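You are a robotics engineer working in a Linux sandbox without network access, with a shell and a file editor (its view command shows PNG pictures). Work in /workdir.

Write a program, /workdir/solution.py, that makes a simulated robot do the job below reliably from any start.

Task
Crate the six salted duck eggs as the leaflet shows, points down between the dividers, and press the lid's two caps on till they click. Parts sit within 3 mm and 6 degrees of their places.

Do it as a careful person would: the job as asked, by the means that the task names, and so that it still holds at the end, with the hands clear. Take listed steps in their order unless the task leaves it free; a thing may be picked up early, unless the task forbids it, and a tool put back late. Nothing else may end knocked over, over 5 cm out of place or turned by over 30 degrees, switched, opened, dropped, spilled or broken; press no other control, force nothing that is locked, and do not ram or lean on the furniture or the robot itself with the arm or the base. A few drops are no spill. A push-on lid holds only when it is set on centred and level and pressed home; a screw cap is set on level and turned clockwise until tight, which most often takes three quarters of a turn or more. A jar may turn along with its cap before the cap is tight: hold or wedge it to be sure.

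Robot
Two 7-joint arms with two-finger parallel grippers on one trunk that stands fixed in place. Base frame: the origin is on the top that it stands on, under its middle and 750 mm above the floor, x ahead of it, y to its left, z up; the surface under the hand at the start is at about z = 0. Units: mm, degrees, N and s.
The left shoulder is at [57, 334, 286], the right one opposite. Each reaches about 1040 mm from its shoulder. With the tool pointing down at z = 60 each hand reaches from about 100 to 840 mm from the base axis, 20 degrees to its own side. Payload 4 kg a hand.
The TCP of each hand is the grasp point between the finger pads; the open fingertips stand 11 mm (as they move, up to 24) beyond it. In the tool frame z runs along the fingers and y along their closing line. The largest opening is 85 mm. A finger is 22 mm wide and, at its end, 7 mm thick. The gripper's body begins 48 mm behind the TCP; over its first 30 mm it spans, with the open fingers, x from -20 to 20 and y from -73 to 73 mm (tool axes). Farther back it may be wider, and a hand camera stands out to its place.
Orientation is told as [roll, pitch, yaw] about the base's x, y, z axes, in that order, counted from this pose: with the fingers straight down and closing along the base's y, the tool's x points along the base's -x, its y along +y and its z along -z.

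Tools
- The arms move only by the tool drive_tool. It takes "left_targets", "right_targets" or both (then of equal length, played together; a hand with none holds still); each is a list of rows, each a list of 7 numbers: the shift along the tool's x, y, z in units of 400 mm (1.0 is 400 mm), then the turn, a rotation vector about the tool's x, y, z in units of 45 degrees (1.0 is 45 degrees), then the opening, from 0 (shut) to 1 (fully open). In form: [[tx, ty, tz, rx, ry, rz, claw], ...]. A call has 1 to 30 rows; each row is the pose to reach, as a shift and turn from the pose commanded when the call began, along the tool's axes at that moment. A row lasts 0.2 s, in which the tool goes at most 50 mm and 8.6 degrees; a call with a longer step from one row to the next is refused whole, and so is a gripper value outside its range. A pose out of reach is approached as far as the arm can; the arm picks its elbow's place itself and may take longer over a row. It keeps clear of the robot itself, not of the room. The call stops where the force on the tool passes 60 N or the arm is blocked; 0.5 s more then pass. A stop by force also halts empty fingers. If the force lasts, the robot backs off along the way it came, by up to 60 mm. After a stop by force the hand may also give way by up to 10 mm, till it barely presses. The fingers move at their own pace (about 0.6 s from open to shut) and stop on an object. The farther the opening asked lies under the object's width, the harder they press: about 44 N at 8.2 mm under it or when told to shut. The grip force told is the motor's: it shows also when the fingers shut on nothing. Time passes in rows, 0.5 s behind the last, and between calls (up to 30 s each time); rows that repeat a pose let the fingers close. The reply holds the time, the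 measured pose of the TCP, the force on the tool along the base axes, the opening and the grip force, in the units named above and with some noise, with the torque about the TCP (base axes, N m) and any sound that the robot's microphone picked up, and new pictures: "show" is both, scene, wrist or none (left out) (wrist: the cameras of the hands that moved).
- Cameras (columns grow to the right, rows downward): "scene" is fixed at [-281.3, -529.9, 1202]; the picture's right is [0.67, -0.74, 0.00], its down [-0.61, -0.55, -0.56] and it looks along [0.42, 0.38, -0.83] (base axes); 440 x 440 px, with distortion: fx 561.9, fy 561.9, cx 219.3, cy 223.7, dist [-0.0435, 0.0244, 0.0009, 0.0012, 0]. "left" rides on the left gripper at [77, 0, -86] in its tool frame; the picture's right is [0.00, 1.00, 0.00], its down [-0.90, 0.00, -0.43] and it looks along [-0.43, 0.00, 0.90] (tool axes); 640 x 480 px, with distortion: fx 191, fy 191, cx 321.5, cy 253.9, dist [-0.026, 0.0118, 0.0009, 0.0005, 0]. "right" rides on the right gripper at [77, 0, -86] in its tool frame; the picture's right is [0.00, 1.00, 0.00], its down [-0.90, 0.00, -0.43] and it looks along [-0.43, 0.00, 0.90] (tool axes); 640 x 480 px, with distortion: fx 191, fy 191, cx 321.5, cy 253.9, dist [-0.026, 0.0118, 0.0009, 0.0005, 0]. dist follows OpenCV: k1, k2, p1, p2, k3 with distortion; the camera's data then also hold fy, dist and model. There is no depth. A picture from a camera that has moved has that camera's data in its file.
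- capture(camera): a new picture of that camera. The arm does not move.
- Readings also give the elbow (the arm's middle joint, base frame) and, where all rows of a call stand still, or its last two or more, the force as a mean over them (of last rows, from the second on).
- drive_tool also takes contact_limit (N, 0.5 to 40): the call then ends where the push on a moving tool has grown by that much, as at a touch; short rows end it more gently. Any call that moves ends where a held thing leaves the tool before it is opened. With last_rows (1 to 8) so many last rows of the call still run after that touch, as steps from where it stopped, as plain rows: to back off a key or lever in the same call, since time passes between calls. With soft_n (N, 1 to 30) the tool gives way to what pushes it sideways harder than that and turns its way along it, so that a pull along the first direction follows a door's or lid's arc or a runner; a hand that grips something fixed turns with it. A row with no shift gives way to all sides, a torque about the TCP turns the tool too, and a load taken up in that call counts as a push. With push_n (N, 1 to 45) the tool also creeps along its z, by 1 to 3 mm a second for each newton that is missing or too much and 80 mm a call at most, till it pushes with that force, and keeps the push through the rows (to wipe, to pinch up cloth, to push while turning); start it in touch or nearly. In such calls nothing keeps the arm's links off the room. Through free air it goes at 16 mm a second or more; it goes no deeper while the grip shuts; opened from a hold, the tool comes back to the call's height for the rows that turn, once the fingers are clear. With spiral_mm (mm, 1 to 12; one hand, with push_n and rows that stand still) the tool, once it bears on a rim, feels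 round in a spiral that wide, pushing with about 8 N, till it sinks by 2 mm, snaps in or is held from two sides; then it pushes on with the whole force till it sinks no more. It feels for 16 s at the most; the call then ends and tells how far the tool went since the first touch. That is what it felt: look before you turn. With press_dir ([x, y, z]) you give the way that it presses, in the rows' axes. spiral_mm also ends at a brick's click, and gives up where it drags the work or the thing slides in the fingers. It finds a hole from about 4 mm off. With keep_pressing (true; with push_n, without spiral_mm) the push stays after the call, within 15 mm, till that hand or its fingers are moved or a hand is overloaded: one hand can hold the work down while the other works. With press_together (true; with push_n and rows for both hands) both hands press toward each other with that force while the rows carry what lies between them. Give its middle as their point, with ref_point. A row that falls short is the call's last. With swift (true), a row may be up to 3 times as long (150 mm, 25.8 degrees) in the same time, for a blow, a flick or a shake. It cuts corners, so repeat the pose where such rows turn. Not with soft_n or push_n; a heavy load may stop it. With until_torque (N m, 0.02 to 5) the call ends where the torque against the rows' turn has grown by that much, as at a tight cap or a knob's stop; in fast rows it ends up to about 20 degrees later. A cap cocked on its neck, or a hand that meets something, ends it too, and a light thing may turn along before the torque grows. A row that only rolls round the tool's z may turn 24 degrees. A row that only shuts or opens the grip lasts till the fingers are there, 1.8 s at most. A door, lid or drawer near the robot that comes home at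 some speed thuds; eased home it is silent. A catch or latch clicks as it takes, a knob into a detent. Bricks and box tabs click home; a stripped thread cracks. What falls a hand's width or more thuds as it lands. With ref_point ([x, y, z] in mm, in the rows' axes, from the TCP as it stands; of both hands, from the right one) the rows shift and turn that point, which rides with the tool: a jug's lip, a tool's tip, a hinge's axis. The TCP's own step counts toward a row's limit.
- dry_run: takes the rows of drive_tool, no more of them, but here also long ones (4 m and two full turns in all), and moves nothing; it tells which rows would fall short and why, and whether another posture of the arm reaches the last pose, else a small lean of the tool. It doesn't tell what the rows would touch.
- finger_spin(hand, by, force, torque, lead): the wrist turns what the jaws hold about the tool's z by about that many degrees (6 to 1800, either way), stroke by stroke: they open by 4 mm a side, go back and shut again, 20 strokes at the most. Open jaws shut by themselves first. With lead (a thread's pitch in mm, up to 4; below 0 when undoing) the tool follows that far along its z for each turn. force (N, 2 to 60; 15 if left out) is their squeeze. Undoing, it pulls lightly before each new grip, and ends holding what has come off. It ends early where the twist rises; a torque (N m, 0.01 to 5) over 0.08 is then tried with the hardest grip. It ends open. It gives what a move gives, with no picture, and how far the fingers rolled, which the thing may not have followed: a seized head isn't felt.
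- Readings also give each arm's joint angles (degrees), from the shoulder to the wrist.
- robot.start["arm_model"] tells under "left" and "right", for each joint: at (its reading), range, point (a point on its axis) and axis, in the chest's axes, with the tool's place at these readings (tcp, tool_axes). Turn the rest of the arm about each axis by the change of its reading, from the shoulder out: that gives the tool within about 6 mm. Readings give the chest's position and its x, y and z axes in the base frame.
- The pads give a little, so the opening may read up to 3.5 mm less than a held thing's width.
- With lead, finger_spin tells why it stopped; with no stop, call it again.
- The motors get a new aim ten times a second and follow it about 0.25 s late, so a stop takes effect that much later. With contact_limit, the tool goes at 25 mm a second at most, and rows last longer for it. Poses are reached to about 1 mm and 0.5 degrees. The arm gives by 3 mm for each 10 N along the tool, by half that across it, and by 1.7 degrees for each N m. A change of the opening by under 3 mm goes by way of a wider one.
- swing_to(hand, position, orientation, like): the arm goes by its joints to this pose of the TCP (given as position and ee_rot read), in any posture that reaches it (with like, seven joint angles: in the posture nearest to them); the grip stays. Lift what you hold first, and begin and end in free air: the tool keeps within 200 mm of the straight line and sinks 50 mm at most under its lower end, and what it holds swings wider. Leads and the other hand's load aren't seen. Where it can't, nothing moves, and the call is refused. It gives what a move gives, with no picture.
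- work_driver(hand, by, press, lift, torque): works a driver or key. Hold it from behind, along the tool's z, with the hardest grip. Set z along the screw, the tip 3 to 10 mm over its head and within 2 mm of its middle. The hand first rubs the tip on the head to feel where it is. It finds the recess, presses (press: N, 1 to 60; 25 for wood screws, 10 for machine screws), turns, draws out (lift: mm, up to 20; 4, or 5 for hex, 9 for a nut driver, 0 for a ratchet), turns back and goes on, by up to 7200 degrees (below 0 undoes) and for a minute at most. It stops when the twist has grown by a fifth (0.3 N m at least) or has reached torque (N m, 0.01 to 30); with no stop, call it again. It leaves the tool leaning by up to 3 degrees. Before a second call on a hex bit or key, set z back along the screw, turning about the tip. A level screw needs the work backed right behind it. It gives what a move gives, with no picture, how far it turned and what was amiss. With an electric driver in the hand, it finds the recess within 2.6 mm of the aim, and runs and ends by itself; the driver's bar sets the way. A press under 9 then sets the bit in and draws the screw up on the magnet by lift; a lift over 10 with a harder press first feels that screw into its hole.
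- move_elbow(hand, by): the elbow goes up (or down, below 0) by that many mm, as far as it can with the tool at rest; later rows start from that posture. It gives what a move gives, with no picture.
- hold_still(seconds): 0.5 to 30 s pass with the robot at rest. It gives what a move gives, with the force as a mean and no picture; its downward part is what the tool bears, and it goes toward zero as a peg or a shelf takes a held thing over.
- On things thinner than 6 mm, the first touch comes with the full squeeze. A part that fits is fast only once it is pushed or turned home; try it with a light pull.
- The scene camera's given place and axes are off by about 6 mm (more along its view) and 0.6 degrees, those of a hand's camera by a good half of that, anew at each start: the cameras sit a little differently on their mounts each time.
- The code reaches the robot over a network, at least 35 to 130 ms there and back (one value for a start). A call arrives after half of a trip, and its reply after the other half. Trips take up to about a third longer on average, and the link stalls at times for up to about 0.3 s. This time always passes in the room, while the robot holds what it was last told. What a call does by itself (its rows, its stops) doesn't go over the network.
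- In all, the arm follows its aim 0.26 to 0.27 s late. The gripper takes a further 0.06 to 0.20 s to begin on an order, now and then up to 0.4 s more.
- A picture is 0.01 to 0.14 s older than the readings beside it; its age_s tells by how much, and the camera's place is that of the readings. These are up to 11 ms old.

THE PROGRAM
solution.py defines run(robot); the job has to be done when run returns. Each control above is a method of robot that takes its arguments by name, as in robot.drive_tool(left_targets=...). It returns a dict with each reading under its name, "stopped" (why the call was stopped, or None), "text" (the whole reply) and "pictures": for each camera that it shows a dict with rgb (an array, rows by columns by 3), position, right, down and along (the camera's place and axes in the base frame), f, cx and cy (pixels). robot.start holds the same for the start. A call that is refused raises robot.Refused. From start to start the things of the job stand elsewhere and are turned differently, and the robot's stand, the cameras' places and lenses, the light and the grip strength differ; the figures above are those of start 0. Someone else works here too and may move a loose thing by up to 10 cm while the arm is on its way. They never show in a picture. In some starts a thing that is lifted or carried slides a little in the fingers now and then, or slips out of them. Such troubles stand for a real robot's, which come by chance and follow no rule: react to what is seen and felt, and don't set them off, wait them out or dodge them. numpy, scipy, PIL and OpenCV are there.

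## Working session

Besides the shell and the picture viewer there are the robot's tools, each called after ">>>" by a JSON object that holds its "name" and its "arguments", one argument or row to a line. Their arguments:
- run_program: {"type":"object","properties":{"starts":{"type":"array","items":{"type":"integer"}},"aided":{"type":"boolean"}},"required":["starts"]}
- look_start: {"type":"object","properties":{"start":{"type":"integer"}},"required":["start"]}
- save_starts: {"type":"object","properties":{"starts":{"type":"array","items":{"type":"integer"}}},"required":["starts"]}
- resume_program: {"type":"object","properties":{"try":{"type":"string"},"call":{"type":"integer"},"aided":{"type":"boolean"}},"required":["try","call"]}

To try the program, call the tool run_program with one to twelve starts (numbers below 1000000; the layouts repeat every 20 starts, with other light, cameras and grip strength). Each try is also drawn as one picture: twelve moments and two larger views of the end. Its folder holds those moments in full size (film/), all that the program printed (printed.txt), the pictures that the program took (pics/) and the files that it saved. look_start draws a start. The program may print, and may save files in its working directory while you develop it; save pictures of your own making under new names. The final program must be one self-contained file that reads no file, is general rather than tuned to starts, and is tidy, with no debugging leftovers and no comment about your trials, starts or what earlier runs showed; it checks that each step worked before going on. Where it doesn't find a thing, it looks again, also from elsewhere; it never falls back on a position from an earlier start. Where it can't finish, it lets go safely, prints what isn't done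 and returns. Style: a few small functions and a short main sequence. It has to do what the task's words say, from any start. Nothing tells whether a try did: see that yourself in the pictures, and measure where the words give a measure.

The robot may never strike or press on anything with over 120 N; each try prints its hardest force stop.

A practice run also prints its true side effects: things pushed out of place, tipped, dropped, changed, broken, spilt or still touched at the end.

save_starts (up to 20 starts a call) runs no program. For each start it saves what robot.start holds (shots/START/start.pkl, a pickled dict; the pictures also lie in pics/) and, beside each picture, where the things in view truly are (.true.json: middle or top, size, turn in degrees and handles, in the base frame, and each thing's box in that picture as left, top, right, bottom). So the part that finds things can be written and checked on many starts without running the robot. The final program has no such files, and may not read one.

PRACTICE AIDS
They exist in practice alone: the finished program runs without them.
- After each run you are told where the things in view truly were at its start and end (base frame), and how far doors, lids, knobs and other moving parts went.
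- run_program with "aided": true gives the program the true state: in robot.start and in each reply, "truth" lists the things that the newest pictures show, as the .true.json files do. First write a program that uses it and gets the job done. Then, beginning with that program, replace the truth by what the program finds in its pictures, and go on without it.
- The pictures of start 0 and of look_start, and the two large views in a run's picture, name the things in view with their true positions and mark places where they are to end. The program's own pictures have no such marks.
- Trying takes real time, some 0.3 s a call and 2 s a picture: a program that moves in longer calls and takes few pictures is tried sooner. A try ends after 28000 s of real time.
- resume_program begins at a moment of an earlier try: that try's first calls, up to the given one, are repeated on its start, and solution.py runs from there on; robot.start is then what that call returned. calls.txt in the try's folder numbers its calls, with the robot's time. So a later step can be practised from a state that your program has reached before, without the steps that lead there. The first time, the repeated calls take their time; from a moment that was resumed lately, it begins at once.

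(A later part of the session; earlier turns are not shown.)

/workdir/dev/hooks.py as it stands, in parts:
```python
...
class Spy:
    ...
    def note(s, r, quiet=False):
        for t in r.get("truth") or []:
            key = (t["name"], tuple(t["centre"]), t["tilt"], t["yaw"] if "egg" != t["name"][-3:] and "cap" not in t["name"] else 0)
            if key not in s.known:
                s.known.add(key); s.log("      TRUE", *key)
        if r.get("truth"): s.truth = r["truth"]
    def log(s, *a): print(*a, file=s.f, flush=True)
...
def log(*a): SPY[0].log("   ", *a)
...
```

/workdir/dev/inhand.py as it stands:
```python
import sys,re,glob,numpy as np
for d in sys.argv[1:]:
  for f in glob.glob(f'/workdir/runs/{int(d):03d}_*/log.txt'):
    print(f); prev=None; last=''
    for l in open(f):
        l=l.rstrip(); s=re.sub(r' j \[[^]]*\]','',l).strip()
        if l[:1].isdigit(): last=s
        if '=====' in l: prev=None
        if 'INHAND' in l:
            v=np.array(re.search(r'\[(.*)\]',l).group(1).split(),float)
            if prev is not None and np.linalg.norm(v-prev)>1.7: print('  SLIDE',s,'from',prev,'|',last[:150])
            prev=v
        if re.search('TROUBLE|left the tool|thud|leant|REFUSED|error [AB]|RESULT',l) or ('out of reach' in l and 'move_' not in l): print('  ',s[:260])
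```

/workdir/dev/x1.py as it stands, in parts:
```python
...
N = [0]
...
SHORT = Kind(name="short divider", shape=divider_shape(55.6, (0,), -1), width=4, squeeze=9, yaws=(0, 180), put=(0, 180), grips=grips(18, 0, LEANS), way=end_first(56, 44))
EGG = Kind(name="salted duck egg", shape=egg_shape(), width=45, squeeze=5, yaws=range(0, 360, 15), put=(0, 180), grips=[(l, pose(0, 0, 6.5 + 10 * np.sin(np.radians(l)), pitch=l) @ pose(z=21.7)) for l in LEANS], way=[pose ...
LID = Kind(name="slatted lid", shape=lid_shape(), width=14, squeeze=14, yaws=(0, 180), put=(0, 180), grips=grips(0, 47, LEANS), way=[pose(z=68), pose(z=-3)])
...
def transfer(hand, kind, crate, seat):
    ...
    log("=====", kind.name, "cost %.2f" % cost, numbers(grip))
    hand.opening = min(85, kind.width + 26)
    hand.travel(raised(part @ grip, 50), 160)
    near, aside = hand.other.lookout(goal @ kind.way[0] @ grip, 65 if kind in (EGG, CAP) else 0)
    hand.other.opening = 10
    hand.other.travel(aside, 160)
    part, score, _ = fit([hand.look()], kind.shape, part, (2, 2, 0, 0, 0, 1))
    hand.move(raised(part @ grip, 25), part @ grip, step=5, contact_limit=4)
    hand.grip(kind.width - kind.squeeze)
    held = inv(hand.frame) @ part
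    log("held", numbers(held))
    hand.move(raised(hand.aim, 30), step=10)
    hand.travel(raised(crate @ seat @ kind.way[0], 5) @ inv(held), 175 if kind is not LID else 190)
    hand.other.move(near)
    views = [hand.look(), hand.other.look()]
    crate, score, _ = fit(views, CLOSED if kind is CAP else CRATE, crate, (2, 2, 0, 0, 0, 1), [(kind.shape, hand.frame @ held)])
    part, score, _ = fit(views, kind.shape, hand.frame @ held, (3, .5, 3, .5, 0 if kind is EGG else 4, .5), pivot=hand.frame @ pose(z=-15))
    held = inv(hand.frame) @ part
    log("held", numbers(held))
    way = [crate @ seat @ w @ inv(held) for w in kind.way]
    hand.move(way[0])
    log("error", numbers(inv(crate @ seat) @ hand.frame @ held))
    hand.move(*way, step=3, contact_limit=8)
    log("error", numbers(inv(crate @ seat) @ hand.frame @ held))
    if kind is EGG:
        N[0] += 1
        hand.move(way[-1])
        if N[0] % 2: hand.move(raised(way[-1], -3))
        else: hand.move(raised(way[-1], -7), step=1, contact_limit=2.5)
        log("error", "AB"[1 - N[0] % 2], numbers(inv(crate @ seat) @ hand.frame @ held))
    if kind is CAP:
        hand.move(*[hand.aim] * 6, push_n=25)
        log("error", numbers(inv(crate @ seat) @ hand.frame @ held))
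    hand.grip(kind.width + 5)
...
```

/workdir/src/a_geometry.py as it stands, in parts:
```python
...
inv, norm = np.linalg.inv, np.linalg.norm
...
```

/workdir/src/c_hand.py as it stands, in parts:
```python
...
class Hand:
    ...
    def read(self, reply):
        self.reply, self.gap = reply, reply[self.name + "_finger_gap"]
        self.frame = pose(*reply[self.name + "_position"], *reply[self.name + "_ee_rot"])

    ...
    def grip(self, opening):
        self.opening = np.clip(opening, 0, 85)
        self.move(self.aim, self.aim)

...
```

>>> {"name": "run_program", "arguments": {
  "starts": [1,2,3],
  "aided": true
}}

```text
start 1: the program ran to its end; ended at 425 s after 244 calls; force stops 0; side effects: none; picture: runs/011_start1/film.png
truly, at the start (base frame, mm): egg crate middle [296.0, 2.0, 51.0], turned -76.0 degrees; salted duck egg middle [277.0, 339.0, 40.0], turned -93.0 degrees; salted duck egg middle [273.0, 239.0, 40.0], turned -93.0 degrees; salted duck egg middle [362.0, 335.0, 40.0], turned -93.0 degrees; salted duck egg middle [357.0, 235.0, 40.0], turned -93.0 degrees; salted duck egg middle [447.0, 331.0, 40.0], turned -93.0 degrees; salted duck egg middle [442.0, 231.0, 40.0], turned -93.0 degrees; long divider middle [287.0, -266.0, 29.0], turned -90.0 degrees; short divider middle [232.0, -239.0, 29.0], turned 0.0 degrees; short divider middle [231.0, -371.0, 29.0], turned 0.0 degrees; slatted lid middle [431.0, -307.0, 43.0], turned -90.0 degrees; post cap middle [281.0, -391.0, 18.0], turned -90.0 degrees; post cap middle [325.0, -416.0, 18.0], turned -90.0 degrees; egg crate leaflet middle [650.0, 22.0, 133.0], turned -90.0 degrees; egg board middle [375.0, 285.0, 15.0], turned -93.0 degrees; crate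 parts board middle [361.0, -306.0, 15.0], turned -90.0 degrees
truly, at the end (base frame, mm): egg crate middle [295.0, 3.0, 51.0], turned -75.0 degrees; salted duck egg middle [252.0, 51.0, 43.0], turned -74.0 degrees; salted duck egg middle [309.0, 67.0, 43.0], turned 135.0 degrees; salted duck egg middle [265.0, -6.0, 44.0], turned -121.0 degrees; salted duck egg middle [324.0, 10.0, 43.0], turned -105.0 degrees; salted duck egg middle [281.0, -61.0, 44.0], turned -119.0 degrees; salted duck egg middle [338.0, -45.0, 43.0], turned 165.0 degrees; long divider middle [296.0, 3.0, 30.0], turned 105.0 degrees; short divider middle [303.0, -25.0, 30.0], turned 105.0 degrees; short divider middle [288.0, 31.0, 30.0], turned -76.0 degrees; slatted lid middle [295.0, 3.0, 76.0], turned -75.0 degrees; post cap middle [320.0, -92.0, 98.0], turned -166.0 degrees; post cap middle [271.0, 98.0, 98.0], turned -14.0 degrees; egg board middle [375.0, 283.0, 15.0], turned -93.0 degrees; egg crate leaflet middle [650.0, 22.0, 133.0], turned -90.0 degrees; crate parts board middle [361.0, -306.0, 15.0], turned -90.0 degrees

start 2: the program ran to its end; ended at 411 s after 243 calls; force stops 0; side effects: none; picture: runs/011_start2/film.png
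truly, at the start (base frame, mm): egg crate middle [344.0, 5.0, 51.0], turned 62.0 degrees; salted duck egg middle [268.0, 328.0, 40.0], turned -92.0 degrees; salted duck egg middle [264.0, 228.0, 40.0], turned -92.0 degrees; salted duck egg middle [353.0, 325.0, 40.0], turned -92.0 degrees; salted duck egg middle [349.0, 225.0, 40.0], turned -92.0 degrees; salted duck egg middle [438.0, 322.0, 40.0], turned -92.0 degrees; salted duck egg middle [434.0, 222.0, 40.0], turned -92.0 degrees; long divider middle [305.0, -255.0, 29.0], turned -90.0 degrees; short divider middle [250.0, -229.0, 29.0], turned 0.0 degrees; short divider middle [250.0, -361.0, 29.0], turned 0.0 degrees; slatted lid middle [450.0, -295.0, 43.0], turned -90.0 degrees; post cap middle [301.0, -398.0, 18.0], turned 63.0 degrees; post cap middle [345.0, -405.0, 18.0], turned -90.0 degrees; crate parts board middle [380.0, -295.0, 15.0], turned -90.0 degrees; egg board middle [366.0, 274.0, 15.0], turned -92.0 degrees; egg crate leaflet middle [646.0, 9.0, 133.0], turned -90.0 degrees
truly, at the end (base frame, mm): egg crate middle [343.0, 5.0, 51.0], turned 62.0 degrees; salted duck egg middle [342.0, -60.0, 44.0], turned 137.0 degrees; salted duck egg middle [289.0, -33.0, 43.0], turned 92.0 degrees; salted duck egg middle [368.0, -9.0, 44.0], turned -164.0 degrees; salted duck egg middle [316.0, 19.0, 43.0], turned -148.0 degrees; salted duck egg middle [396.0, 42.0, 44.0], turned -163.0 degrees; salted duck egg middle [344.0, 70.0, 43.0], turned -58.0 degrees; long divider middle [343.0, 5.0, 30.0], turned 62.0 degrees; short divider middle [357.0, 30.0, 30.0], turned 62.0 degrees; short divider middle [329.0, -21.0, 30.0], turned -118.0 degrees; slatted lid middle [342.0, 5.0, 76.0], turned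 -118.0 degrees; post cap middle [389.0, 91.0, 98.0], turned -13.0 degrees; post cap middle [296.0, -82.0, 98.0], turned -29.0 degrees; egg board middle [366.0, 273.0, 15.0], turned -92.0 degrees; crate parts board middle [380.0, -295.0, 15.0], turned -90.0 degrees; egg crate leaflet middle [647.0, 10.0, 133.0], turned -90.0 degrees

start 3: the program ran to its end; ended at 471 s after 253 calls; force stops 0; side effects: none; picture: runs/011_start3/film.png
truly, at the start (base frame, mm): egg crate middle [349.0, 114.0, 51.0], turned -125.0 degrees; salted duck egg middle [275.0, 437.0, 40.0], turned -92.0 degrees; salted duck egg middle [270.0, 338.0, 40.0], turned -92.0 degrees; salted duck egg middle [360.0, 434.0, 40.0], turned -92.0 degrees; salted duck egg middle [355.0, 334.0, 40.0], turned -92.0 degrees; salted duck egg middle [444.0, 430.0, 40.0], turned -92.0 degrees; salted duck egg middle [440.0, 330.0, 40.0], turned -92.0 degrees; long divider middle [288.0, -173.0, 29.0], turned -96.0 degrees; short divider middle [236.0, -142.0, 29.0], turned -6.0 degrees; short divider middle [223.0, -273.0, 29.0], turned -6.0 degrees; slatted lid middle [430.0, -216.0, 43.0], turned -91.0 degrees; post cap middle [270.0, -297.0, 18.0], turned -96.0 degrees; post cap middle [313.0, -327.0, 18.0], turned -96.0 degrees; egg board middle [372.0, 383.0, 15.0], turned -92.0 degrees; egg crate leaflet middle [646.0, 109.0, 133.0], turned -90.0 degrees; crate parts board middle [358.0, -221.0, 15.0], turned -96.0 degrees
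truly, at the end (base frame, mm): egg crate middle [351.0, 115.0, 51.0], turned -125.0 degrees; salted duck egg middle [360.0, 179.0, 44.0], turned 9.0 degrees; salted duck egg middle [409.0, 145.0, 44.0], turned -50.0 degrees; salted duck egg middle [327.0, 131.0, 43.0], turned 176.0 degrees; salted duck egg middle [375.0, 98.0, 44.0], turned -170.0 degrees; salted duck egg middle [290.0, 86.0, 44.0], turned -167.0 degrees; salted duck egg middle [342.0, 50.0, 44.0], turned -79.0 degrees; long divider middle [351.0, 115.0, 30.0], turned -125.0 degrees; short divider middle [334.0, 91.0, 30.0], turned -125.0 degrees; short divider middle [367.0, 139.0, 30.0], turned -125.0 degrees; slatted lid middle [351.0, 114.0, 76.0], turned -125.0 degrees; post cap middle [295.0, 34.0, 99.0], turned 86.0 degrees; post cap middle [407.0, 195.0, 97.0], turned -155.0 degrees; egg board middle [373.0, 383.0, 15.0], turned -93.0 degrees; egg crate leaflet middle [646.0, 109.0, 133.0], turned -90.0 degrees; crate parts board middle [358.0, -221.0, 15.0], turned -96.0 degrees
```

```bash
cd /workdir; python3 dev/inhand.py 11 12 13
```

```text
/workdir/runs/011_start3/log.txt
   RESULT long divider [-0.8 -0.1  0.2 -0.5 -0.3 -0.4] tilt 0.6 true [-0.8  0.1  0. ] 0
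  SLIDE INHAND short divider [-19.2  -0.3 -25.2] 0 from [-19.5   0.5 -22.6] | 45 drive r 113.2  [348.2, 78.4, 100.9] [-0.1, 3.7, -34.9] F [0.7, 0.1, -0.3] g 4.2 18.5
   RESULT short divider [ 1.   1.1  1.   0.9 -0.1 -0. ] tilt 0.9 true [0.1 1.  0. ] 0
   RESULT short divider [-0.4  0.2  1.5 -0.2  0.5 -0. ] tilt 0.5 true [-0.4  0.2  0. ] 0
   error A [ 0.1  0.   0.4 -0.1  0.2  0. ]
   RESULT salted duck egg [ 0.4 -0.  -0.2  0.3  2.7  0. ] tilt 2.7 true [0.3 0.1 0. ] 1
   error B [ 0.3 -0.5  0.7  0.2 -0.2 -0.2]
   RESULT salted duck egg [-0.1 -0.2  0.4  1.3 -1.1 -0. ] tilt 1.7 true [-0.4 -1.   0. ] 1
   error A [-0.   0.2  0.8  0.1 -0.3  0.2]
   RESULT salted duck egg [-0.5 -0.2 -0.3  1.2 -4.   0. ] tilt 4.2 true [-0.8 -0.2 -1. ] 2
   error B [-0.3 -0.4  0.8 -0.1 -0.1 -0. ]
   RESULT salted duck egg [ 0.  -0.  -0.4  0.4  0.  -0. ] tilt 0.4 true [-0.2 -1.   0. ] 1
   158 drive l 302.1  [440.3, 315.8, 174.6] [-0.2, -0.1, 167.8] F [0.1, 0.8, 0.1] g 40.6 0.2 stopped in row 7 (left hand): the held thing left the tool; the commanded pose is now the measured one
   TROUBLE the left hand was stopped on its way
   error A [ 1.2  0.4  5.   0.  -0.1  0.1]
   RESULT salted duck egg [  3.2   2.8  -0.4 -21.4  24.3  -3. ] tilt 31.9 true [3.6 2.9 0. ] 27
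   error B [ 0.3  0.5 -0.6  0.1 -0.   0.1]
   RESULT salted duck egg [-0.1 -0.  -0.3  0.3 -0.4 -0. ] tilt 0.6 true [-0.1  0.5  0. ] 0
   RESULT slatted lid [ 0.   0.1 -0.3  0.3 -0.1 -0. ] tilt 0.3 true [-0.2  0.7 35. ] 0
  SLIDE INHAND post cap [  0.8   0.1 -13.3] 0 from [  0.7  -0.4 -17.3] | 230 drive r 435.7 {'push_n': 25} [292.2, 30.7, 111.0] [0.2, 16.3, -124.9] F [-2.5, -9.9, 20.7] g 22.7 17.7 heard: snap
   RESULT post cap [-0.7 -0.3  0.4 -0.3 -1.5 -0. ] tilt 1.5 true [-0.5  0.   1. ] 0
  SLIDE INHAND post cap [  1.3   0.2 -12.9] 0 from [  0.2   0.4 -17.4] | 248 drive r 466.3 {'push_n': 25} [406.5, 194.6, 111.0] [0.1, 8.6, -124.7] F [-4.5, -8.0, 21.0] g 22.3 20.4 heard: snap
   RESULT post cap [-0.6 -0.2 -1.2 -0.6 -0.4 -0. ] tilt 0.8 true [-1.   0.6 -1. ] 0
/workdir/runs/011_start1/log.txt
   RESULT long divider [-0.7 -0.3  0.4  0.2 -0.1  0. ] tilt 0.2 true [-1.2  0.4  0. ] 0
   RESULT short divider [-0.9 -0.8  0.6 -0.2  0.1  0.1] tilt 0.2 true [-0.7 -0.9  0. ] 0
   RESULT short divider [ 0.   0.1  0.4  0.3 -0.2 -0.3] tilt 0.4 true [0.5 0.1 0. ] 0
   error A [0.3 0.4 0.4 0.1 0.  0.3]
   RESULT salted duck egg [-0.2 -0.4 -0.7  2.8 -1.7  0. ] tilt 3.3 true [ 0.   0.3 -1. ] 2
   error B [-0.4  0.1 -0.8 -0.1  0.   0.2]
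   RESULT salted duck egg [-0.2  0.2 -0.9 -1.2 -1.3 -0. ] tilt 1.7 true [ 0.8  0.  -1. ] 1
  SLIDE INHAND salted duck egg [  1.   -0.2 -30.3] 3 from [  1.6   0.2 -28.2] | 121 drive l 244.0  [364.0, 333.7, 98.3] [-0.1, 0.0, 177.1] F [0.1, 0.2, -0.2] g 44.0 20.4
   error A [ 0.2  0.4  1.5 -0.   0.2 -0.1]
   RESULT salted duck egg [  0.6   1.6  -0.4 -12.1   4.6  -0.4] tilt 12.9 true [1.3 1.4 0. ] 11
   error B [-0.1  0.1 -0.8 -0.1 -0.1  0.1]
   RESULT salted duck egg [-0.   0.1 -1.2 -0.5 -0.   0. ] tilt 0.5 true [ 0.1  0.  -1. ] 0
   error A [-0.3  0.3  1.8 -0.3 -0.   0. ]
   RESULT salted duck egg [-0.4  0.1  0.3 -1.  -3.3  0. ] tilt 3.5 true [ 0.5 -0.2  0. ] 1
  SLIDE INHAND salted duck egg [ -0.2   0.1 -31.1] 4 from [ -0.2  -0.4 -28.9] | 179 drive l 328.2  [338.2, -45.8, 119.1] [0.0, 0.1, 59.7] F [0.2, -1.4, -0.2] g 42.3 12.0
   error B [ 0.2 -0.6  1.2 -0.2  0.1 -0.1]
   RESULT salted duck egg [ 0.   0.7 -0.5 -5.1  0.1 -0. ] tilt 5.1 true [ 0.   0.8 -1. ] 5
   RESULT slatted lid [ 0.  -0.3  0.1 -0.3 -0.1  0. ] tilt 0.3 true [-0.4  0.1 35. ] 0
   RESULT post cap [ 0.3  0.3 -1.3  0.  -1.1  0. ] tilt 1.1 true [ 0.  -0.6  0. ] 0
  SLIDE INHAND post cap [  2.    0.3 -15.1] 0 from [  1.9   0.2 -18. ] | 239 drive r 420.2 {'push_n': 25} [271.0, 98.7, 113.2] [0.2, 5.3, -120.0] F [-2.0, -8.7, 22.8] g 22.2 39.0 heard: snap
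   RESULT post cap [-0.1  0.9 -0.6 -0.8 -0.2 -0. ] tilt 0.8 true [-0.6  0.7  0. ] 0
/workdir/runs/011_start2/log.txt
   RESULT long divider [-0.8  0.6  0.5 -0.  -0.1  0.2] tilt 0.1 true [-1.3  0.1  0. ] 0
   RESULT short divider [-1.1 -0.6  0.8 -0.  -0.2 -0.3] tilt 0.2 true [-0.5 -0.8  0. ] 0
   RESULT short divider [-0.1 -0.1  0.5  0.1 -0.2  0.3] tilt 0.2 true [-0.2 -0.7  0. ] 0
   error A [ 0.4  0.2  1.8  0.  -0.1 -0.2]
   RESULT salted duck egg [-0.3  0.1  0.  -1.1 -2.3  0. ] tilt 2.6 true [-0.1 -0.7  0. ] 2
   error B [ 0.1  0.3  0.7 -0.3 -0.1  0.1]
   RESULT salted duck egg [-0.  -0.1 -0.8  0.5 -0.  -0. ] tilt 0.5 true [ 0.4 -0.  -1. ] 1
   error A [-0.4  0.4  0.9 -0.1 -0.1 -0.2]
   RESULT salted duck egg [-0.1  0.1 -0.1 -0.9 -0.6 -0. ] tilt 1.1 true [ 0.7 -0.1  0. ] 2
   error B [-0.2 -0.3 -0.7 -0.3  0.2 -0. ]
   RESULT salted duck egg [-0.1  0.  -0.1 -0.  -1.   0. ] tilt 1.0 true [-0.1 -0.  -1. ] 1
   error A [-0.3  0.   0.7  0.1 -0.1  0.1]
   RESULT salted duck egg [-0.2  0.1  0.  -0.9 -1.2 -0. ] tilt 1.5 true [ 0.2 -0.8  0. ] 1
   error B [-1.   0.2  0.4 -0.  -0.1  0.1]
   RESULT salted duck egg [ 0.2  0.1 -1.  -0.8  1.2 -0. ] tilt 1.4 true [-0.2  0.2 -1. ] 1
   RESULT slatted lid [ 0.   0.3 -0.3  0.3 -0.1 -0. ] tilt 0.3 true [-0.7 -0.5 35. ] 0
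  SLIDE INHAND post cap [  0.3   0.4 -13.1] 0 from [ -1.    0.2 -16.8] | 220 drive r 379.9 {'push_n': 25} [387.7, 90.1, 111.0] [-0.2, 8.2, -133.1] F [-5.0, -7.5, 22.1] g 22.6 18.2 heard: snap
   RESULT post cap [ 0.4  0.7 -1.3 -0.4 -0.6  0. ] tilt 0.7 true [-0.3  0.8  0. ] 0
  SLIDE INHAND post cap [  1.3  -0.1 -13.9] 0 from [ -0.1  -0.4 -18.6] | 238 drive r 407.0 {'push_n': 25} [296.2, -82.0, 112.0] [-0.1, 4.6, -132.8] F [-4.1, -4.3, 21.5] g 22.5 20.0 heard: snap
   RESULT post cap [-0.1  0.2 -0.8 -0.2 -0.4 -0. ] tilt 0.5 true [ 0.2 -0.1  0. ] 0
```

```bash
cd /workdir; L() { sed -n "/^$2 /,/^$3 /p" runs/$1/log.txt | sed -E 's/ j \[[^]]*\]//' | cut -c1-190 | grep -v capture; }; L 011_start3 155 168; echo; L 011_start1 120 131;  echo; L 011_start1 177 188
```

```text
155 drive l 296.7 {'contact_limit': 4} [444.5, 429.8, 68.2] [0.2, 0.1, -167.1] F [0.1, -0.1, -0.3] g 70.9 0.1
156 drive l 298.7  [444.5, 430.0, 68.1] [0.1, 0.1, -167.1] F [0.7, 0.3, 1.0] g 43.7 8.4
      TRUE salted duck egg (445.0, 430.0, 40.0) 0 0
      TRUE egg board (372.0, 383.0, 15.0) 0 -93.0
      INHAND salted duck egg [ -0.4   0.1 -28.1] 0
    held [ -0.1  -0.6 -28.1  -0.1  -0.1   0.1]
157 drive l 300.1  [444.9, 429.6, 98.5] [0.1, 0.1, -167.1] F [-0.5, 0.3, -0.5] g 43.7 8.8
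      TRUE salted duck egg (445.0, 430.0, 71.0) 0 0
      INHAND salted duck egg [ -0.1  -0.4 -27.5] 0
158 drive l 302.1  [440.3, 315.8, 174.6] [-0.2, -0.1, 167.8] F [0.1, 0.8, 0.1] g 40.6 0.2 stopped in row 7 (left hand): the held thing left the tool; the commanded pose is now the measured o
      TRUE salted duck egg (443.0, 427.0, 41.0) 19 0
      TRUE egg board (373.0, 384.0, 15.0) 0 -93.0
    TROUBLE the left hand was stopped on its way
159 drive l 303.5  [440.4, 317.1, 174.2] [-0.2, -0.1, 167.9] F [1.0, 0.4, -0.1] g 60.3 0.1
    ===== salted duck egg cost 0.04 [ 0.   0.  28.2  0.   0.   0. ]
162 drive l 305.9  [442.6, 428.6, 119.1] [0.2, 0.0, -173.0] F [-0.1, 1.1, -0.9] g 71.8 0.1
163 drive r 307.1  [433.5, -49.4, 173.8] [17.9, 0.1, 48.2] F [-0.7, 0.1, 0.8] g 9.9 0.1
    fit 1 [45 45 62] [ 441.3  425.    41.     0.     0.  -173. ] d [2.  1.8 0.  0.  0.  0. ] score 0.50
165 drive l 310.5 {'contact_limit': 4} [440.7, 424.4, 69.7] [0.2, 0.0, -173.0] F [-0.4, -0.7, 0.6] g 71.8 0.1
166 drive l 311.9  [440.6, 424.7, 70.1] [0.1, 0.1, -173.0] F [-0.1, 1.0, -0.4] g 44.6 12.3
      TRUE salted duck egg (443.0, 426.0, 41.0) 19 0
      TRUE egg board (373.0, 383.0, 15.0) 0 -93.0
      INHAND salted duck egg [ -2.5  -1.  -29.1] 19
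    held [ -0.7  -0.2 -29.1  -0.1  -0.1   0. ]
167 drive l 313.4  [441.1, 424.5, 99.8] [0.1, 0.1, -173.0] F [-0.6, 0.6, -0.4] g 44.6 12.1
      TRUE salted duck egg (443.0, 426.0, 71.0) 19 0
      INHAND salted duck egg [ -2.   -1.3 -28.8] 19
168 drive l 317.2  [291.9, 83.6, 118.7] [0.1, 0.1, 100.1] F [-0.1, -0.5, -1.7] g 44.6 12.7

120 drive l 242.6  [363.7, 334.1, 68.2] [-0.1, -0.1, 177.1] F [-0.3, 0.0, -0.6] g 44.9 22.3
      TRUE salted duck egg (362.0, 334.0, 40.0) 0 0
      TRUE salted duck egg (358.0, 234.0, 40.0) 0 0
      TRUE salted duck egg (447.0, 330.0, 40.0) 0 0
      TRUE salted duck egg (443.0, 230.0, 40.0) 0 0
      INHAND salted duck egg [  1.6   0.2 -28.2] 0
    held [  0.7  -1.1 -28.2   0.1   0.1  -0.1]
121 drive l 244.0  [364.0, 333.7, 98.3] [-0.1, 0.0, 177.1] F [0.1, 0.2, -0.2] g 44.0 20.4
      TRUE salted duck egg (363.0, 334.0, 68.0) 3 0
      INHAND salted duck egg [  1.   -0.2 -30.3] 3
122 drive l 247.6  [267.6, -6.2, 118.2] [-0.1, -0.3, 149.6] F [0.0, 0.3, -0.5] g 44.0 20.7
      TRUE salted duck egg (266.0, -5.0, 88.0) 3 0
      INHAND salted duck egg [  1.8  -0.2 -30.2] 3
123 drive r 248.8  [240.7, -153.1, 147.8] [-17.6, -0.2, -167.7] F [-0.3, -0.6, -0.3] g 10.1 0.0
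      TRUE salted duck egg (267.0, -5.0, 87.0) 3 0
      TRUE salted duck egg (266.0, -5.0, 87.0) 3 0
    fit 2 [220 130 101] [295.4   2.5   0.    0.    0.  -75.3] d [-0.6 -0.3  0.   0.   0.  -0. ] score 0.75
    fit 2 [45 45 62] [267.   -5.6  86.8  -0.1  -0.2 149.5] d [-0.1  0.9 -3.2 -0.1 -0.   0. ] score 0.72
    held [  0.6  -0.2 -31.4  -0.    0.1  -0.1]
126 drive l 249.9  [267.0, -5.7, 116.4] [-0.1, -0.3, 149.7] F [-0.3, 0.3, -0.9] g 44.0 20.7
      TRUE salted duck egg (266.0, -5.0, 86.0) 3 0
      INHAND salted duck egg [  1.1  -0.  -30.4] 3
    error [ 0.4  0.3 41.  -0.1 -0.2 -0.1]
127 drive l 253.2 {'contact_limit': 8} [267.5, -4.6, 79.7] [0.0, 0.1, 149.7] F [-0.8, -0.7, -1.0] g 44.0 20.6
      TRUE salted duck egg (267.0, -4.0, 49.0) 3 0
      INHAND salted duck egg [  0.8  -0.3 -30.7] 3
    error [ 0.3 -0.8  4.3 -0.   0.2 -0.1]
128 drive l 254.0  [267.7, -4.9, 80.2] [0.0, 0.1, 149.7] F [0.4, 0.5, -0.6] g 44.0 20.5
      TRUE salted duck egg (267.0, -4.0, 50.0) 3 0
      INHAND salted duck egg [  1.1  -0.4 -30.2] 3
129 drive l 254.8  [266.9, -5.7, 76.9] [0.0, 0.1, 149.7] F [-0.6, 0.4, -0.5] g 44.0 21.1
      TRUE salted duck egg (266.0, -5.0, 46.0) 3 0
      INHAND salted duck egg [  1.2  -0.2 -30.9] 3
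    error A [ 0.2  0.4  1.5 -0.   0.2 -0.1]
130 drive l 255.9  [267.6, -6.2, 76.6] [0.0, 0.1, 149.7] F [-0.9, -0.7, 0.6] g 50.1 0.1
      TRUE salted duck egg (265.0, -6.0, 44.0) 11 0
131 drive l 257.1  [268.0, -6.3, 136.6] [0.1, 0.2, 149.7] F [0.5, -0.1, -0.9] g 50.1 0.0

177 drive l 322.3  [442.7, 230.2, 68.8] [0.0, 0.1, 162.2] F [0.2, -0.6, 1.0] g 43.2 16.0
      INHAND salted duck egg [ -0.3   0.1 -28.8] 0
    held [ -0.5   0.1 -28.8   0.   -0.1  -0.2]
178 drive l 323.6  [442.6, 229.7, 98.9] [-0.1, 0.1, 162.2] F [0.1, -0.3, -0.9] g 43.2 15.5
      TRUE salted duck egg (443.0, 230.0, 70.0) 0 0
      INHAND salted duck egg [ -0.2  -0.4 -28.9] 0
179 drive l 328.2  [338.2, -45.8, 119.1] [0.0, 0.1, 59.7] F [0.2, -1.4, -0.2] g 42.3 12.0
      TRUE salted duck egg (338.0, -46.0, 88.0) 4 0
      INHAND salted duck egg [ -0.2   0.1 -31.1] 4
180 drive r 329.5  [478.5, -97.3, 148.9] [-18.0, -0.3, -87.8] F [-0.1, 0.2, -1.1] g 10.1 0.0
      TRUE salted duck egg (338.0, -45.0, 88.0) 4 0
    fit 2 [220 130 101] [295.3   2.    0.    0.    0.  -75.4] d [ 0.2  0.1  0.   0.   0.  -0.1] score 0.61
    fit 2 [45 45 62] [338.1 -45.3  87.5  -0.2  -0.   59.5] d [ 0.9  0.2 -2.8 -0.2 -0.   0. ] score 0.50
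    held [  0.4   0.4 -31.6  -0.2  -0.1  -0.2]
183 drive l 330.5  [337.9, -46.7, 117.7] [0.0, 0.2, 59.7] F [0.2, 0.9, 0.0] g 42.3 11.9
      TRUE salted duck egg (338.0, -47.0, 87.0) 4 0
      INHAND salted duck egg [ -0.1  -0.2 -30.7] 4
    error [-0.1  0.9 42.1 -0.2  0.1 -0.1]
184 drive l 333.9 {'contact_limit': 8} [338.3, -47.7, 79.2] [0.0, 0.2, 59.7] F [0.8, -0.8, -0.8] g 42.3 11.7
      TRUE salted duck egg (339.0, -48.0, 48.0) 4 0
      INHAND salted duck egg [  0.2  -0.8 -31.2] 4
    error [-0.8  0.   3.6 -0.2  0.1 -0.1]
185 drive l 334.7  [339.4, -46.8, 80.5] [0.0, 0.2, 59.8] F [0.3, 0.5, -1.9] g 42.3 12.2
      TRUE salted duck egg (340.0, -47.0, 49.0) 4 0
      INHAND salted duck egg [  0.2  -0.6 -31.5] 4
186 drive l 336.5 {'contact_limit': 2.5} [339.3, -47.2, 76.8] [0.0, 0.2, 59.7] F [0.0, 0.5, 0.0] g 42.3 11.6 stopped in row 6 (left hand): TOUCH
      TRUE salted duck egg (340.0, -47.0, 46.0) 4 0
      INHAND salted duck egg [  0.6  -0.5 -30.8] 4
    error B [ 0.2 -0.6  1.2 -0.2  0.1 -0.1]
187 drive l 337.6  [339.4, -47.2, 76.8] [0.0, 0.2, 59.7] F [0.1, 0.1, -0.4] g 49.9 0.1
      TRUE salted duck egg (338.0, -46.0, 43.0) 5 0
188 drive l 339.0  [339.5, -46.9, 138.4] [0.1, 0.1, 59.7] F [-0.3, 0.1, 0.9] g 49.9 0.0
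```

```bash
cd /workdir; python3 - <<'E'
s=open('dev/hooks.py').read()
s=s.replace('''                s.known.add(key); s.log("      TRUE", *key)''','''                new = not quiet and not any(k[0] == key[0] and norm(np.subtract(k[1], key[1])) < 6 for k in s.known)
                free = all(r[h + "_finger_force"] < 4 or r[h + "_finger_gap"] < 1 or norm(np.subtract(r[h + "_position"], key[1])) > 60 for h in ("left", "right") if h + "_position" in r)
                s.known.add(key); s.log("      TRUE", *key, "MOVED@%d" % s.n if new and free else "")''')
open('dev/hooks.py','w').write(s)
s=open('dev/x1.py').read()
s=s.replace("N[0] += 1","N[0] += 2").replace("width=45, squeeze=5","width=45, squeeze=7")
s=s.replace("hand.grip(kind.width - kind.squeeze)","hand.grip(0 if kind is EGG and N[0] == 10 else kind.width - kind.squeeze)")
open('dev/x1.py','w').write(s)
s=open('dev/inhand.py').read()
s=s.replace("error [AB]|RESULT","MOVED").replace("if prev is not None and","if prev is not None and 'push_n' not in last and").replace("'|',last[:150]","'|',last[:50]")
s=s.replace("        if re.search('TROUBLE","""        if 'RESULT' in l:
            v=np.array(re.search(r'true \\[(.*)\\]',l).group(1).split(),float)-(0,0,35*('lid' in l))
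            if np.linalg.norm(v)>2.2 or int(l.split()[-1])>3: print('  ',s)
        if re.search('TROUBLE""")
open('dev/inhand.py','w').write(s)
E
cat src/a_geometry.py src/b_vision.py src/c_hand.py dev/x1.py dev/hooks.py > solution.py;  python3 -c "import solution"
```

```text
(no output)
```

>>> {"name": "run_program", "arguments": {
  "starts": [4,5,6,7,8,9,10,11],
  "aided": true
}}

```text
start 4: the program ran to its end; ended at 170 s after 89 calls; force stops 0; side effects: none; picture: runs/012_start4/film.png
truly, at the start (base frame, mm): egg crate middle [330.0, 1.0, 51.0], turned -100.0 degrees; salted duck egg middle [261.0, 359.0, 40.0], turned -93.0 degrees; salted duck egg middle [256.0, 260.0, 40.0], turned -93.0 degrees; salted duck egg middle [346.0, 355.0, 40.0], turned -93.0 degrees; salted duck egg middle [341.0, 255.0, 40.0], turned -93.0 degrees; salted duck egg middle [431.0, 350.0, 40.0], turned -93.0 degrees; salted duck egg middle [426.0, 251.0, 40.0], turned -93.0 degrees; long divider middle [281.0, -265.0, 29.0], turned -96.0 degrees; short divider middle [229.0, -233.0, 29.0], turned -6.0 degrees; short divider middle [214.0, -365.0, 29.0], turned -6.0 degrees; slatted lid middle [421.0, -321.0, 43.0], turned -96.0 degrees; post cap middle [262.0, -389.0, 18.0], turned -96.0 degrees; post cap middle [304.0, -419.0, 18.0], turned -96.0 degrees; crate parts board middle [351.0, -313.0, 15.0], turned -96.0 degrees; egg crate leaflet middle [646.0, 9.0, 133.0], turned -90.0 degrees; egg board middle [359.0, 304.0, 15.0], turned -93.0 degrees
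truly, at the end (base frame, mm): egg crate middle [328.0, -2.0, 51.0], turned -100.0 degrees; salted duck egg middle [261.0, 359.0, 40.0], turned -93.0 degrees; salted duck egg middle [256.0, 260.0, 40.0], turned -93.0 degrees; salted duck egg middle [346.0, 355.0, 40.0], turned -93.0 degrees; salted duck egg middle [341.0, 255.0, 40.0], turned -93.0 degrees; salted duck egg middle [431.0, 350.0, 40.0], turned -93.0 degrees; salted duck egg middle [426.0, 251.0, 40.0], turned -93.0 degrees; long divider middle [329.0, -2.0, 30.0], turned 80.0 degrees; short divider middle [324.0, -31.0, 30.0], turned 80.0 degrees; short divider middle [333.0, 27.0, 30.0], turned -100.0 degrees; slatted lid middle [420.0, -321.0, 43.0], turned -96.0 degrees; post cap middle [262.0, -389.0, 18.0], turned -96.0 degrees; post cap middle [304.0, -419.0, 18.0], turned -96.0 degrees; egg board middle [359.0, 304.0, 15.0], turned -93.0 degrees; crate parts board middle [350.0, -313.0, 15.0], turned -96.0 degrees; egg crate leaflet middle [646.0, 9.0, 133.0], turned -90.0 degrees

start 5: the program ran to its end; ended at 479 s after 250 calls; force stops 0; side effects: none; picture: runs/012_start5/film.png
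truly, at the start (base frame, mm): egg crate middle [291.0, 125.0, 51.0], turned -73.0 degrees; salted duck egg middle [230.0, 465.0, 40.0], turned -90.0 degrees; salted duck egg middle [230.0, 365.0, 40.0], turned -90.0 degrees; salted duck egg middle [315.0, 465.0, 40.0], turned -90.0 degrees; salted duck egg middle [315.0, 365.0, 40.0], turned -90.0 degrees; salted duck egg middle [400.0, 465.0, 40.0], turned -90.0 degrees; salted duck egg middle [400.0, 365.0, 40.0], turned -90.0 degrees; long divider middle [243.0, -123.0, 29.0], turned -89.0 degrees; short divider middle [188.0, -97.0, 29.0], turned 1.0 degrees; short divider middle [190.0, -229.0, 29.0], turned 1.0 degrees; slatted lid middle [389.0, -160.0, 43.0], turned -89.0 degrees; post cap middle [240.0, -248.0, 18.0], turned -89.0 degrees; post cap middle [299.0, -278.0, 18.0], turned -156.0 degrees; crate parts board middle [319.0, -161.0, 15.0], turned -89.0 degrees; egg crate leaflet middle [595.0, 159.0, 133.0], turned -90.0 degrees; egg board middle [330.0, 415.0, 15.0], turned -90.0 degrees
truly, at the end (base frame, mm): egg crate middle [374.0, 151.0, 51.0], turned -69.0 degrees; salted duck egg middle [174.0, 286.0, 23.0], turned 114.0 degrees; salted duck egg middle [230.0, 365.0, 40.0], turned -90.0 degrees; salted duck egg middle [315.0, 465.0, 40.0], turned -90.0 degrees; salted duck egg middle [315.0, 365.0, 40.0], turned -90.0 degrees; salted duck egg middle [400.0, 465.0, 40.0], turned -90.0 degrees; salted duck egg middle [400.0, 365.0, 40.0], turned -90.0 degrees; long divider middle [300.0, 128.0, 19.0], turned -72.0 degrees; short divider middle [282.0, 75.0, 24.0], turned -163.0 degrees; short divider middle [260.0, 114.0, 22.0], turned -163.0 degrees; slatted lid middle [269.0,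 99.0, 58.0], turned -68.0 degrees; post cap middle [300.0, -280.0, 18.0], turned -156.0 degrees; egg board middle [330.0, 415.0, 15.0], turned -90.0 degrees; egg crate leaflet middle [595.0, 159.0, 133.0], turned -90.0 degrees; crate parts board middle [321.0, -163.0, 15.0], turned -89.0 degrees

start 6: the program ran to its end; ended at 444 s after 243 calls; force stops 0; side effects: none; picture: runs/012_start6/film.png
truly, at the start (base frame, mm): egg crate middle [294.0, 33.0, 51.0], turned -98.0 degrees; salted duck egg middle [219.0, 358.0, 40.0], turned -92.0 degrees; salted duck egg middle [216.0, 258.0, 40.0], turned -92.0 degrees; salted duck egg middle [304.0, 355.0, 40.0], turned -92.0 degrees; salted duck egg middle [301.0, 255.0, 40.0], turned -92.0 degrees; salted duck egg middle [389.0, 352.0, 40.0], turned -92.0 degrees; salted duck egg middle [386.0, 252.0, 40.0], turned -92.0 degrees; long divider middle [221.0, -272.0, 29.0], turned -87.0 degrees; short divider middle [171.0, -381.0, 29.0], turned 3.0 degrees; slatted lid middle [368.0, -305.0, 43.0], turned -87.0 degrees; post cap middle [222.0, -397.0, 18.0], turned -87.0 degrees; post cap middle [268.0, -420.0, 18.0], turned -87.0 degrees; egg crate leaflet middle [596.0, 9.0, 133.0], turned -90.0 degrees; crate parts board middle [298.0, -308.0, 15.0], turned -87.0 degrees; egg board middle [318.0, 304.0, 15.0], turned -92.0 degrees
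truly, at the end (base frame, mm): egg crate middle [292.0, 35.0, 51.0], turned -97.0 degrees; salted duck egg middle [270.0, 96.0, 43.0], turned 83.0 degrees; salted duck egg middle [328.0, 89.0, 44.0], turned 38.0 degrees; salted duck egg middle [263.0, 39.0, 44.0], turned -23.0 degrees; salted duck egg middle [321.0, 31.0, 43.0], turned 111.0 degrees; salted duck egg middle [255.0, -19.0, 44.0], turned -142.0 degrees; salted duck egg middle [314.0, -26.0, 43.0], turned 143.0 degrees; long divider middle [292.0, 35.0, 30.0], turned 83.0 degrees; short divider middle [296.0, 63.0, 30.0], turned 83.0 degrees; short divider middle [289.0, 6.0, 30.0], turned -97.0 degrees; slatted lid middle [291.0, 35.0, 76.0], turned -97.0 degrees; post cap middle [280.0, -62.0, 98.0], turned 82.0 degrees; post cap middle [304.0, 132.0, 98.0], turned 142.0 degrees; egg board middle [318.0, 306.0, 15.0], turned -92.0 degrees; egg crate leaflet middle [596.0, 9.0, 133.0], turned -90.0 degrees

start 7: the program ran to its end; ended at 451 s after 256 calls; force stops 0; side effects: none; picture: runs/012_start7/film.png
truly, at the start (base frame, mm): egg crate middle [291.0, 10.0, 51.0], turned -73.0 degrees; salted duck egg middle [268.0, 314.0, 40.0], turned -88.0 degrees; salted duck egg middle [273.0, 214.0, 40.0], turned -88.0 degrees; salted duck egg middle [353.0, 317.0, 40.0], turned -88.0 degrees; salted duck egg middle [357.0, 217.0, 40.0], turned -88.0 degrees; salted duck egg middle [438.0, 321.0, 40.0], turned -88.0 degrees; salted duck egg middle [442.0, 221.0, 40.0], turned -88.0 degrees; long divider middle [305.0, -255.0, 29.0], turned -90.0 degrees; short divider middle [250.0, -229.0, 29.0], turned 0.0 degrees; short divider middle [250.0, -361.0, 29.0],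 turned 0.0 degrees; slatted lid middle [450.0, -295.0, 43.0], turned -90.0 degrees; post cap middle [300.0, -380.0, 18.0], turned -90.0 degrees; post cap middle [345.0, -405.0, 18.0], turned -90.0 degrees; egg crate leaflet middle [650.0, 21.0, 133.0], turned -90.0 degrees; egg board middle [370.0, 268.0, 15.0], turned -88.0 degrees; crate parts board middle [380.0, -295.0, 15.0], turned -90.0 degrees
truly, at the end (base frame, mm): egg crate middle [291.0, 9.0, 51.0], turned -73.0 degrees; salted duck egg middle [246.0, 56.0, 44.0], turned 32.0 degrees; salted duck egg middle [303.0, 73.0, 43.0], turned 137.0 degrees; salted duck egg middle [263.0, 1.0, 44.0], turned -116.0 degrees; salted duck egg middle [320.0, 18.0, 44.0], turned -88.0 degrees; salted duck egg middle [280.0, -55.0, 44.0], turned -118.0 degrees; salted duck egg middle [337.0, -38.0, 43.0], turned 167.0 degrees; long divider middle [291.0, 9.0, 30.0], turned 107.0 degrees; short divider middle [300.0, -18.0, 30.0], turned 107.0 degrees; short divider middle [283.0, 37.0, 30.0], turned -73.0 degrees; slatted lid middle [291.0, 10.0, 76.0], turned -73.0 degrees; post cap middle [320.0, -84.0, 98.0], turned 107.0 degrees; post cap middle [353.0, -310.0, 18.0], turned -88.0 degrees; egg board middle [370.0, 268.0, 15.0], turned -88.0 degrees; egg crate leaflet middle [650.0, 21.0, 133.0], turned -90.0 degrees; crate parts board middle [380.0, -295.0, 15.0], turned -90.0 degrees

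start 8: the program ran to its end; ended at 417 s after 243 calls; force stops 0; side effects: none; picture: runs/012_start8/film.png
truly, at the start (base frame, mm): egg crate middle [340.0, 22.0, 51.0], turned -76.0 degrees; salted duck egg middle [272.0, 335.0, 40.0], turned -93.0 degrees; salted duck egg middle [267.0, 235.0, 40.0], turned -93.0 degrees; salted duck egg middle [357.0, 331.0, 40.0], turned -93.0 degrees; salted duck egg middle [352.0, 231.0, 40.0], turned -93.0 degrees; salted duck egg middle [442.0, 327.0, 40.0], turned -93.0 degrees; salted duck egg middle [437.0, 227.0, 40.0], turned -93.0 degrees; long divider middle [274.0, -244.0, 29.0], turned -95.0 degrees; short divider middle [222.0, -213.0, 29.0], turned -5.0 degrees; short divider middle [211.0, -344.0, 29.0], turned -5.0 degrees; slatted lid middle [415.0, -296.0, 43.0], turned -95.0 degrees; post cap middle [259.0, -368.0, 18.0], turned -95.0 degrees; post cap middle [300.0, -415.0, 18.0], turned 17.0 degrees; egg crate leaflet middle [637.0, 13.0, 133.0], turned -90.0 degrees; egg board middle [370.0, 280.0, 15.0], turned -93.0 degrees; crate parts board middle [346.0, -290.0, 15.0], turned -95.0 degrees
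truly, at the end (base frame, mm): egg crate middle [337.0, 23.0, 51.0], turned -76.0 degrees; salted duck egg middle [294.0, 72.0, 44.0], turned -90.0 degrees; salted duck egg middle [351.0, 86.0, 44.0], turned 30.0 degrees; salted duck egg middle [308.0, 15.0, 44.0], turned -120.0 degrees; salted duck egg middle [366.0, 30.0, 43.0], turned -105.0 degrees; salted duck egg middle [323.0, -41.0, 44.0], turned -120.0 degrees; salted duck egg middle [380.0, -26.0, 43.0], turned 165.0 degrees; long divider middle [337.0, 23.0, 30.0], turned 104.0 degrees; short divider middle [345.0, -5.0, 30.0], turned 104.0 degrees; short divider middle [331.0, 51.0, 30.0], turned 104.0 degrees; slatted lid middle [337.0, 23.0, 76.0], turned -76.0 degrees; post cap middle [361.0, -72.0, 98.0], turned 179.0 degrees; post cap middle [313.0, 118.0, 98.0], turned -136.0 degrees; egg board middle [370.0, 280.0, 15.0], turned -93.0 degrees; egg crate leaflet middle [637.0, 13.0, 133.0], turned -90.0 degrees; crate parts board middle [346.0, -290.0, 15.0], turned -95.0 degrees

start 9: the program ran to its end; ended at 421 s after 248 calls; force stops 0; side effects: none; picture: runs/012_start9/film.png
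truly, at the start (base frame, mm): egg crate middle [281.0, -11.0, 51.0], turned -67.0 degrees; salted duck egg middle [267.0, 359.0, 40.0], turned -90.0 degrees; salted duck egg middle [266.0, 259.0, 40.0], turned -90.0 degrees; salted duck egg middle [352.0, 359.0, 40.0], turned -90.0 degrees; salted duck egg middle [351.0, 259.0, 40.0], turned -90.0 degrees; salted duck egg middle [437.0, 358.0, 40.0], turned -90.0 degrees; salted duck egg middle [436.0, 258.0, 40.0], turned -90.0 degrees; long divider middle [277.0, -262.0, 29.0], turned -91.0 degrees; short divider middle [223.0, -235.0, 29.0], turned -1.0 degrees; short divider middle [220.0, -366.0, 29.0], turned -1.0 degrees; slatted lid middle [421.0, -305.0, 43.0], turned -91.0 degrees; post cap middle [269.0, -387.0, 18.0], turned -91.0 degrees; post cap middle [308.0, -427.0, 18.0], turned -88.0 degrees; egg crate leaflet middle [633.0, 31.0, 133.0], turned -89.0 degrees; crate parts board middle [351.0, -303.0, 15.0], turned -91.0 degrees; egg board middle [367.0, 309.0, 15.0], turned -90.0 degrees
truly, at the end (base frame, mm): egg crate middle [282.0, -5.0, 51.0], turned -66.0 degrees; salted duck egg middle [231.0, 36.0, 43.0], turned 24.0 degrees; salted duck egg middle [285.0, 59.0, 44.0], turned 130.0 degrees; salted duck egg middle [259.0, -15.0, 45.0], turned -109.0 degrees; salted duck egg middle [309.0, 6.0, 43.0], turned -97.0 degrees; salted duck egg middle [281.0, -72.0, 44.0], turned -99.0 degrees; salted duck egg middle [333.0, -46.0, 43.0], turned 177.0 degrees; long divider middle [282.0, -5.0, 30.0], turned 114.0 degrees; short divider middle [293.0, -31.0, 49.0], turned -75.0 degrees; short divider middle [270.0, 21.0, 30.0], turned -66.0 degrees; slatted lid middle [411.0, -303.0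, 43.0], turned -89.0 degrees; post cap middle [239.0, 68.0, 56.0], turned 153.0 degrees; post cap middle [308.0, -427.0, 18.0], turned -88.0 degrees; egg board middle [367.0, 308.0, 15.0], turned -90.0 degrees; egg crate leaflet middle [633.0, 31.0, 133.0], turned -89.0 degrees; crate parts board middle [350.0, -303.0, 15.0], turned -91.0 degrees

start 10: the program ran to its end; ended at 454 s after 257 calls; force stops 1, the hardest at 60 N; side effects: none; picture: runs/012_start10/film.png
truly, at the start (base frame, mm): egg crate middle [269.0, 26.0, 51.0], turned 9.0 degrees; salted duck egg middle [225.0, 358.0, 40.0], turned -92.0 degrees; salted duck egg middle [221.0, 258.0, 40.0], turned -92.0 degrees; salted duck egg middle [310.0, 355.0, 40.0], turned -92.0 degrees; salted duck egg middle [306.0, 255.0, 40.0], turned -92.0 degrees; salted duck egg middle [395.0, 352.0, 40.0], turned -92.0 degrees; salted duck egg middle [391.0, 252.0, 40.0], turned -92.0 degrees; long divider middle [230.0, -265.0, 29.0], turned -98.0 degrees; short divider middle [178.0, -232.0, 29.0], turned -8.0 degrees; short divider middle [161.0, -362.0, 29.0], turned -8.0 degrees; slatted lid middle [368.0, -324.0, 43.0], turned -98.0 degrees; post cap middle [208.0, -388.0, 18.0], turned -98.0 degrees; post cap middle [249.0, -419.0, 18.0], turned -98.0 degrees; egg crate leaflet middle [596.0, 3.0, 133.0], turned -91.0 degrees; egg board middle [323.0, 304.0, 15.0], turned -92.0 degrees; crate parts board middle [299.0, -314.0, 15.0], turned -98.0 degrees
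truly, at the end (base frame, mm): egg crate middle [273.0, 35.0, 51.0], turned 11.0 degrees; salted duck egg middle [222.0, -5.0, 44.0], turned 83.0 degrees; salted duck egg middle [211.0, 53.0, 43.0], turned 40.0 degrees; salted duck egg middle [279.0, 6.0, 43.0], turned 11.0 degrees; salted duck egg middle [267.0, 63.0, 43.0], turned 40.0 degrees; salted duck egg middle [336.0, 17.0, 44.0], turned 147.0 degrees; salted duck egg middle [325.0, 74.0, 43.0], turned -111.0 degrees; long divider middle [273.0, 35.0, 30.0], turned 11.0 degrees; short divider middle [300.0, 43.0, 50.0], turned -160.0 degrees; short divider middle [620.0, -365.0, 2.0], turned 113.0 degrees; slatted lid middle [273.0, 35.0, 76.0], turned -169.0 degrees; post cap middle [370.0, 54.0, 98.0], turned -156.0 degrees; post cap middle [177.0, 16.0, 98.0], turned 132.0 degrees; egg board middle [322.0, 303.0, 15.0], turned -92.0 degrees; egg crate leaflet middle [596.0, 3.0, 133.0], turned -91.0 degrees; crate parts board middle [299.0, -314.0, 15.0], turned -98.0 degrees

start 11: the program ran to its end; ended at 344 s after 200 calls; force stops 1, the hardest at 70 N; side effects: none; picture: runs/012_start11/film.png
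truly, at the start (base frame, mm): egg crate middle [236.0, 51.0, 51.0], turned -90.0 degrees; salted duck egg middle [219.0, 378.0, 40.0], turned -88.0 degrees; salted duck egg middle [223.0, 278.0, 40.0], turned -88.0 degrees; salted duck egg middle [304.0, 381.0, 40.0], turned -88.0 degrees; salted duck egg middle [308.0, 281.0, 40.0], turned -88.0 degrees; salted duck egg middle [389.0, 384.0, 40.0], turned -88.0 degrees; salted duck egg middle [393.0, 284.0, 40.0], turned -88.0 degrees; long divider middle [239.0, -196.0, 29.0], turned -88.0 degrees; short divider middle [183.0, -172.0, 29.0], turned 2.0 degrees; short divider middle [188.0, -304.0, 29.0], turned 2.0 degrees; slatted lid middle [386.0, -230.0, 43.0], turned -88.0 degrees; post cap middle [239.0, -321.0, 18.0], turned -88.0 degrees; post cap middle [293.0, -315.0, 18.0], turned 129.0 degrees; crate parts board middle [316.0, -233.0, 15.0], turned -88.0 degrees; egg board middle [321.0, 332.0, 15.0], turned -88.0 degrees; egg crate leaflet middle [598.0, 72.0, 133.0], turned -90.0 degrees
truly, at the end (base frame, mm): egg crate middle [176.0, 81.0, 51.0], turned -89.0 degrees; salted duck egg middle [210.0, 115.0, 51.0], turned 172.0 degrees; salted duck egg middle [269.0, 111.0, 35.0], turned -73.0 degrees; salted duck egg middle [174.0, 52.0, 39.0], turned -61.0 degrees; salted duck egg middle [408.0, 67.0, 22.0], turned -15.0 degrees; salted duck egg middle [384.0, 376.0, 40.0], turned -88.0 degrees; long divider middle [278.0, 49.0, 2.0], turned 87.0 degrees; short divider middle [306.0, -1.0, 5.0], turned -3.0 degrees; short divider middle [283.0, 54.0, 25.0], turned 1.0 degrees; slatted lid middle [386.0, -230.0, 43.0], turned -88.0 degrees; post cap middle [239.0, -321.0, 18.0], turned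 -88.0 degrees; post cap middle [293.0, -315.0, 18.0], turned 129.0 degrees; egg crate leaflet middle [598.0, 72.0, 133.0], turned -90.0 degrees; crate parts board middle [316.0, -233.0, 15.0], turned -88.0 degrees; egg board middle [316.0, 323.0, 15.0], turned -88.0 degrees
```

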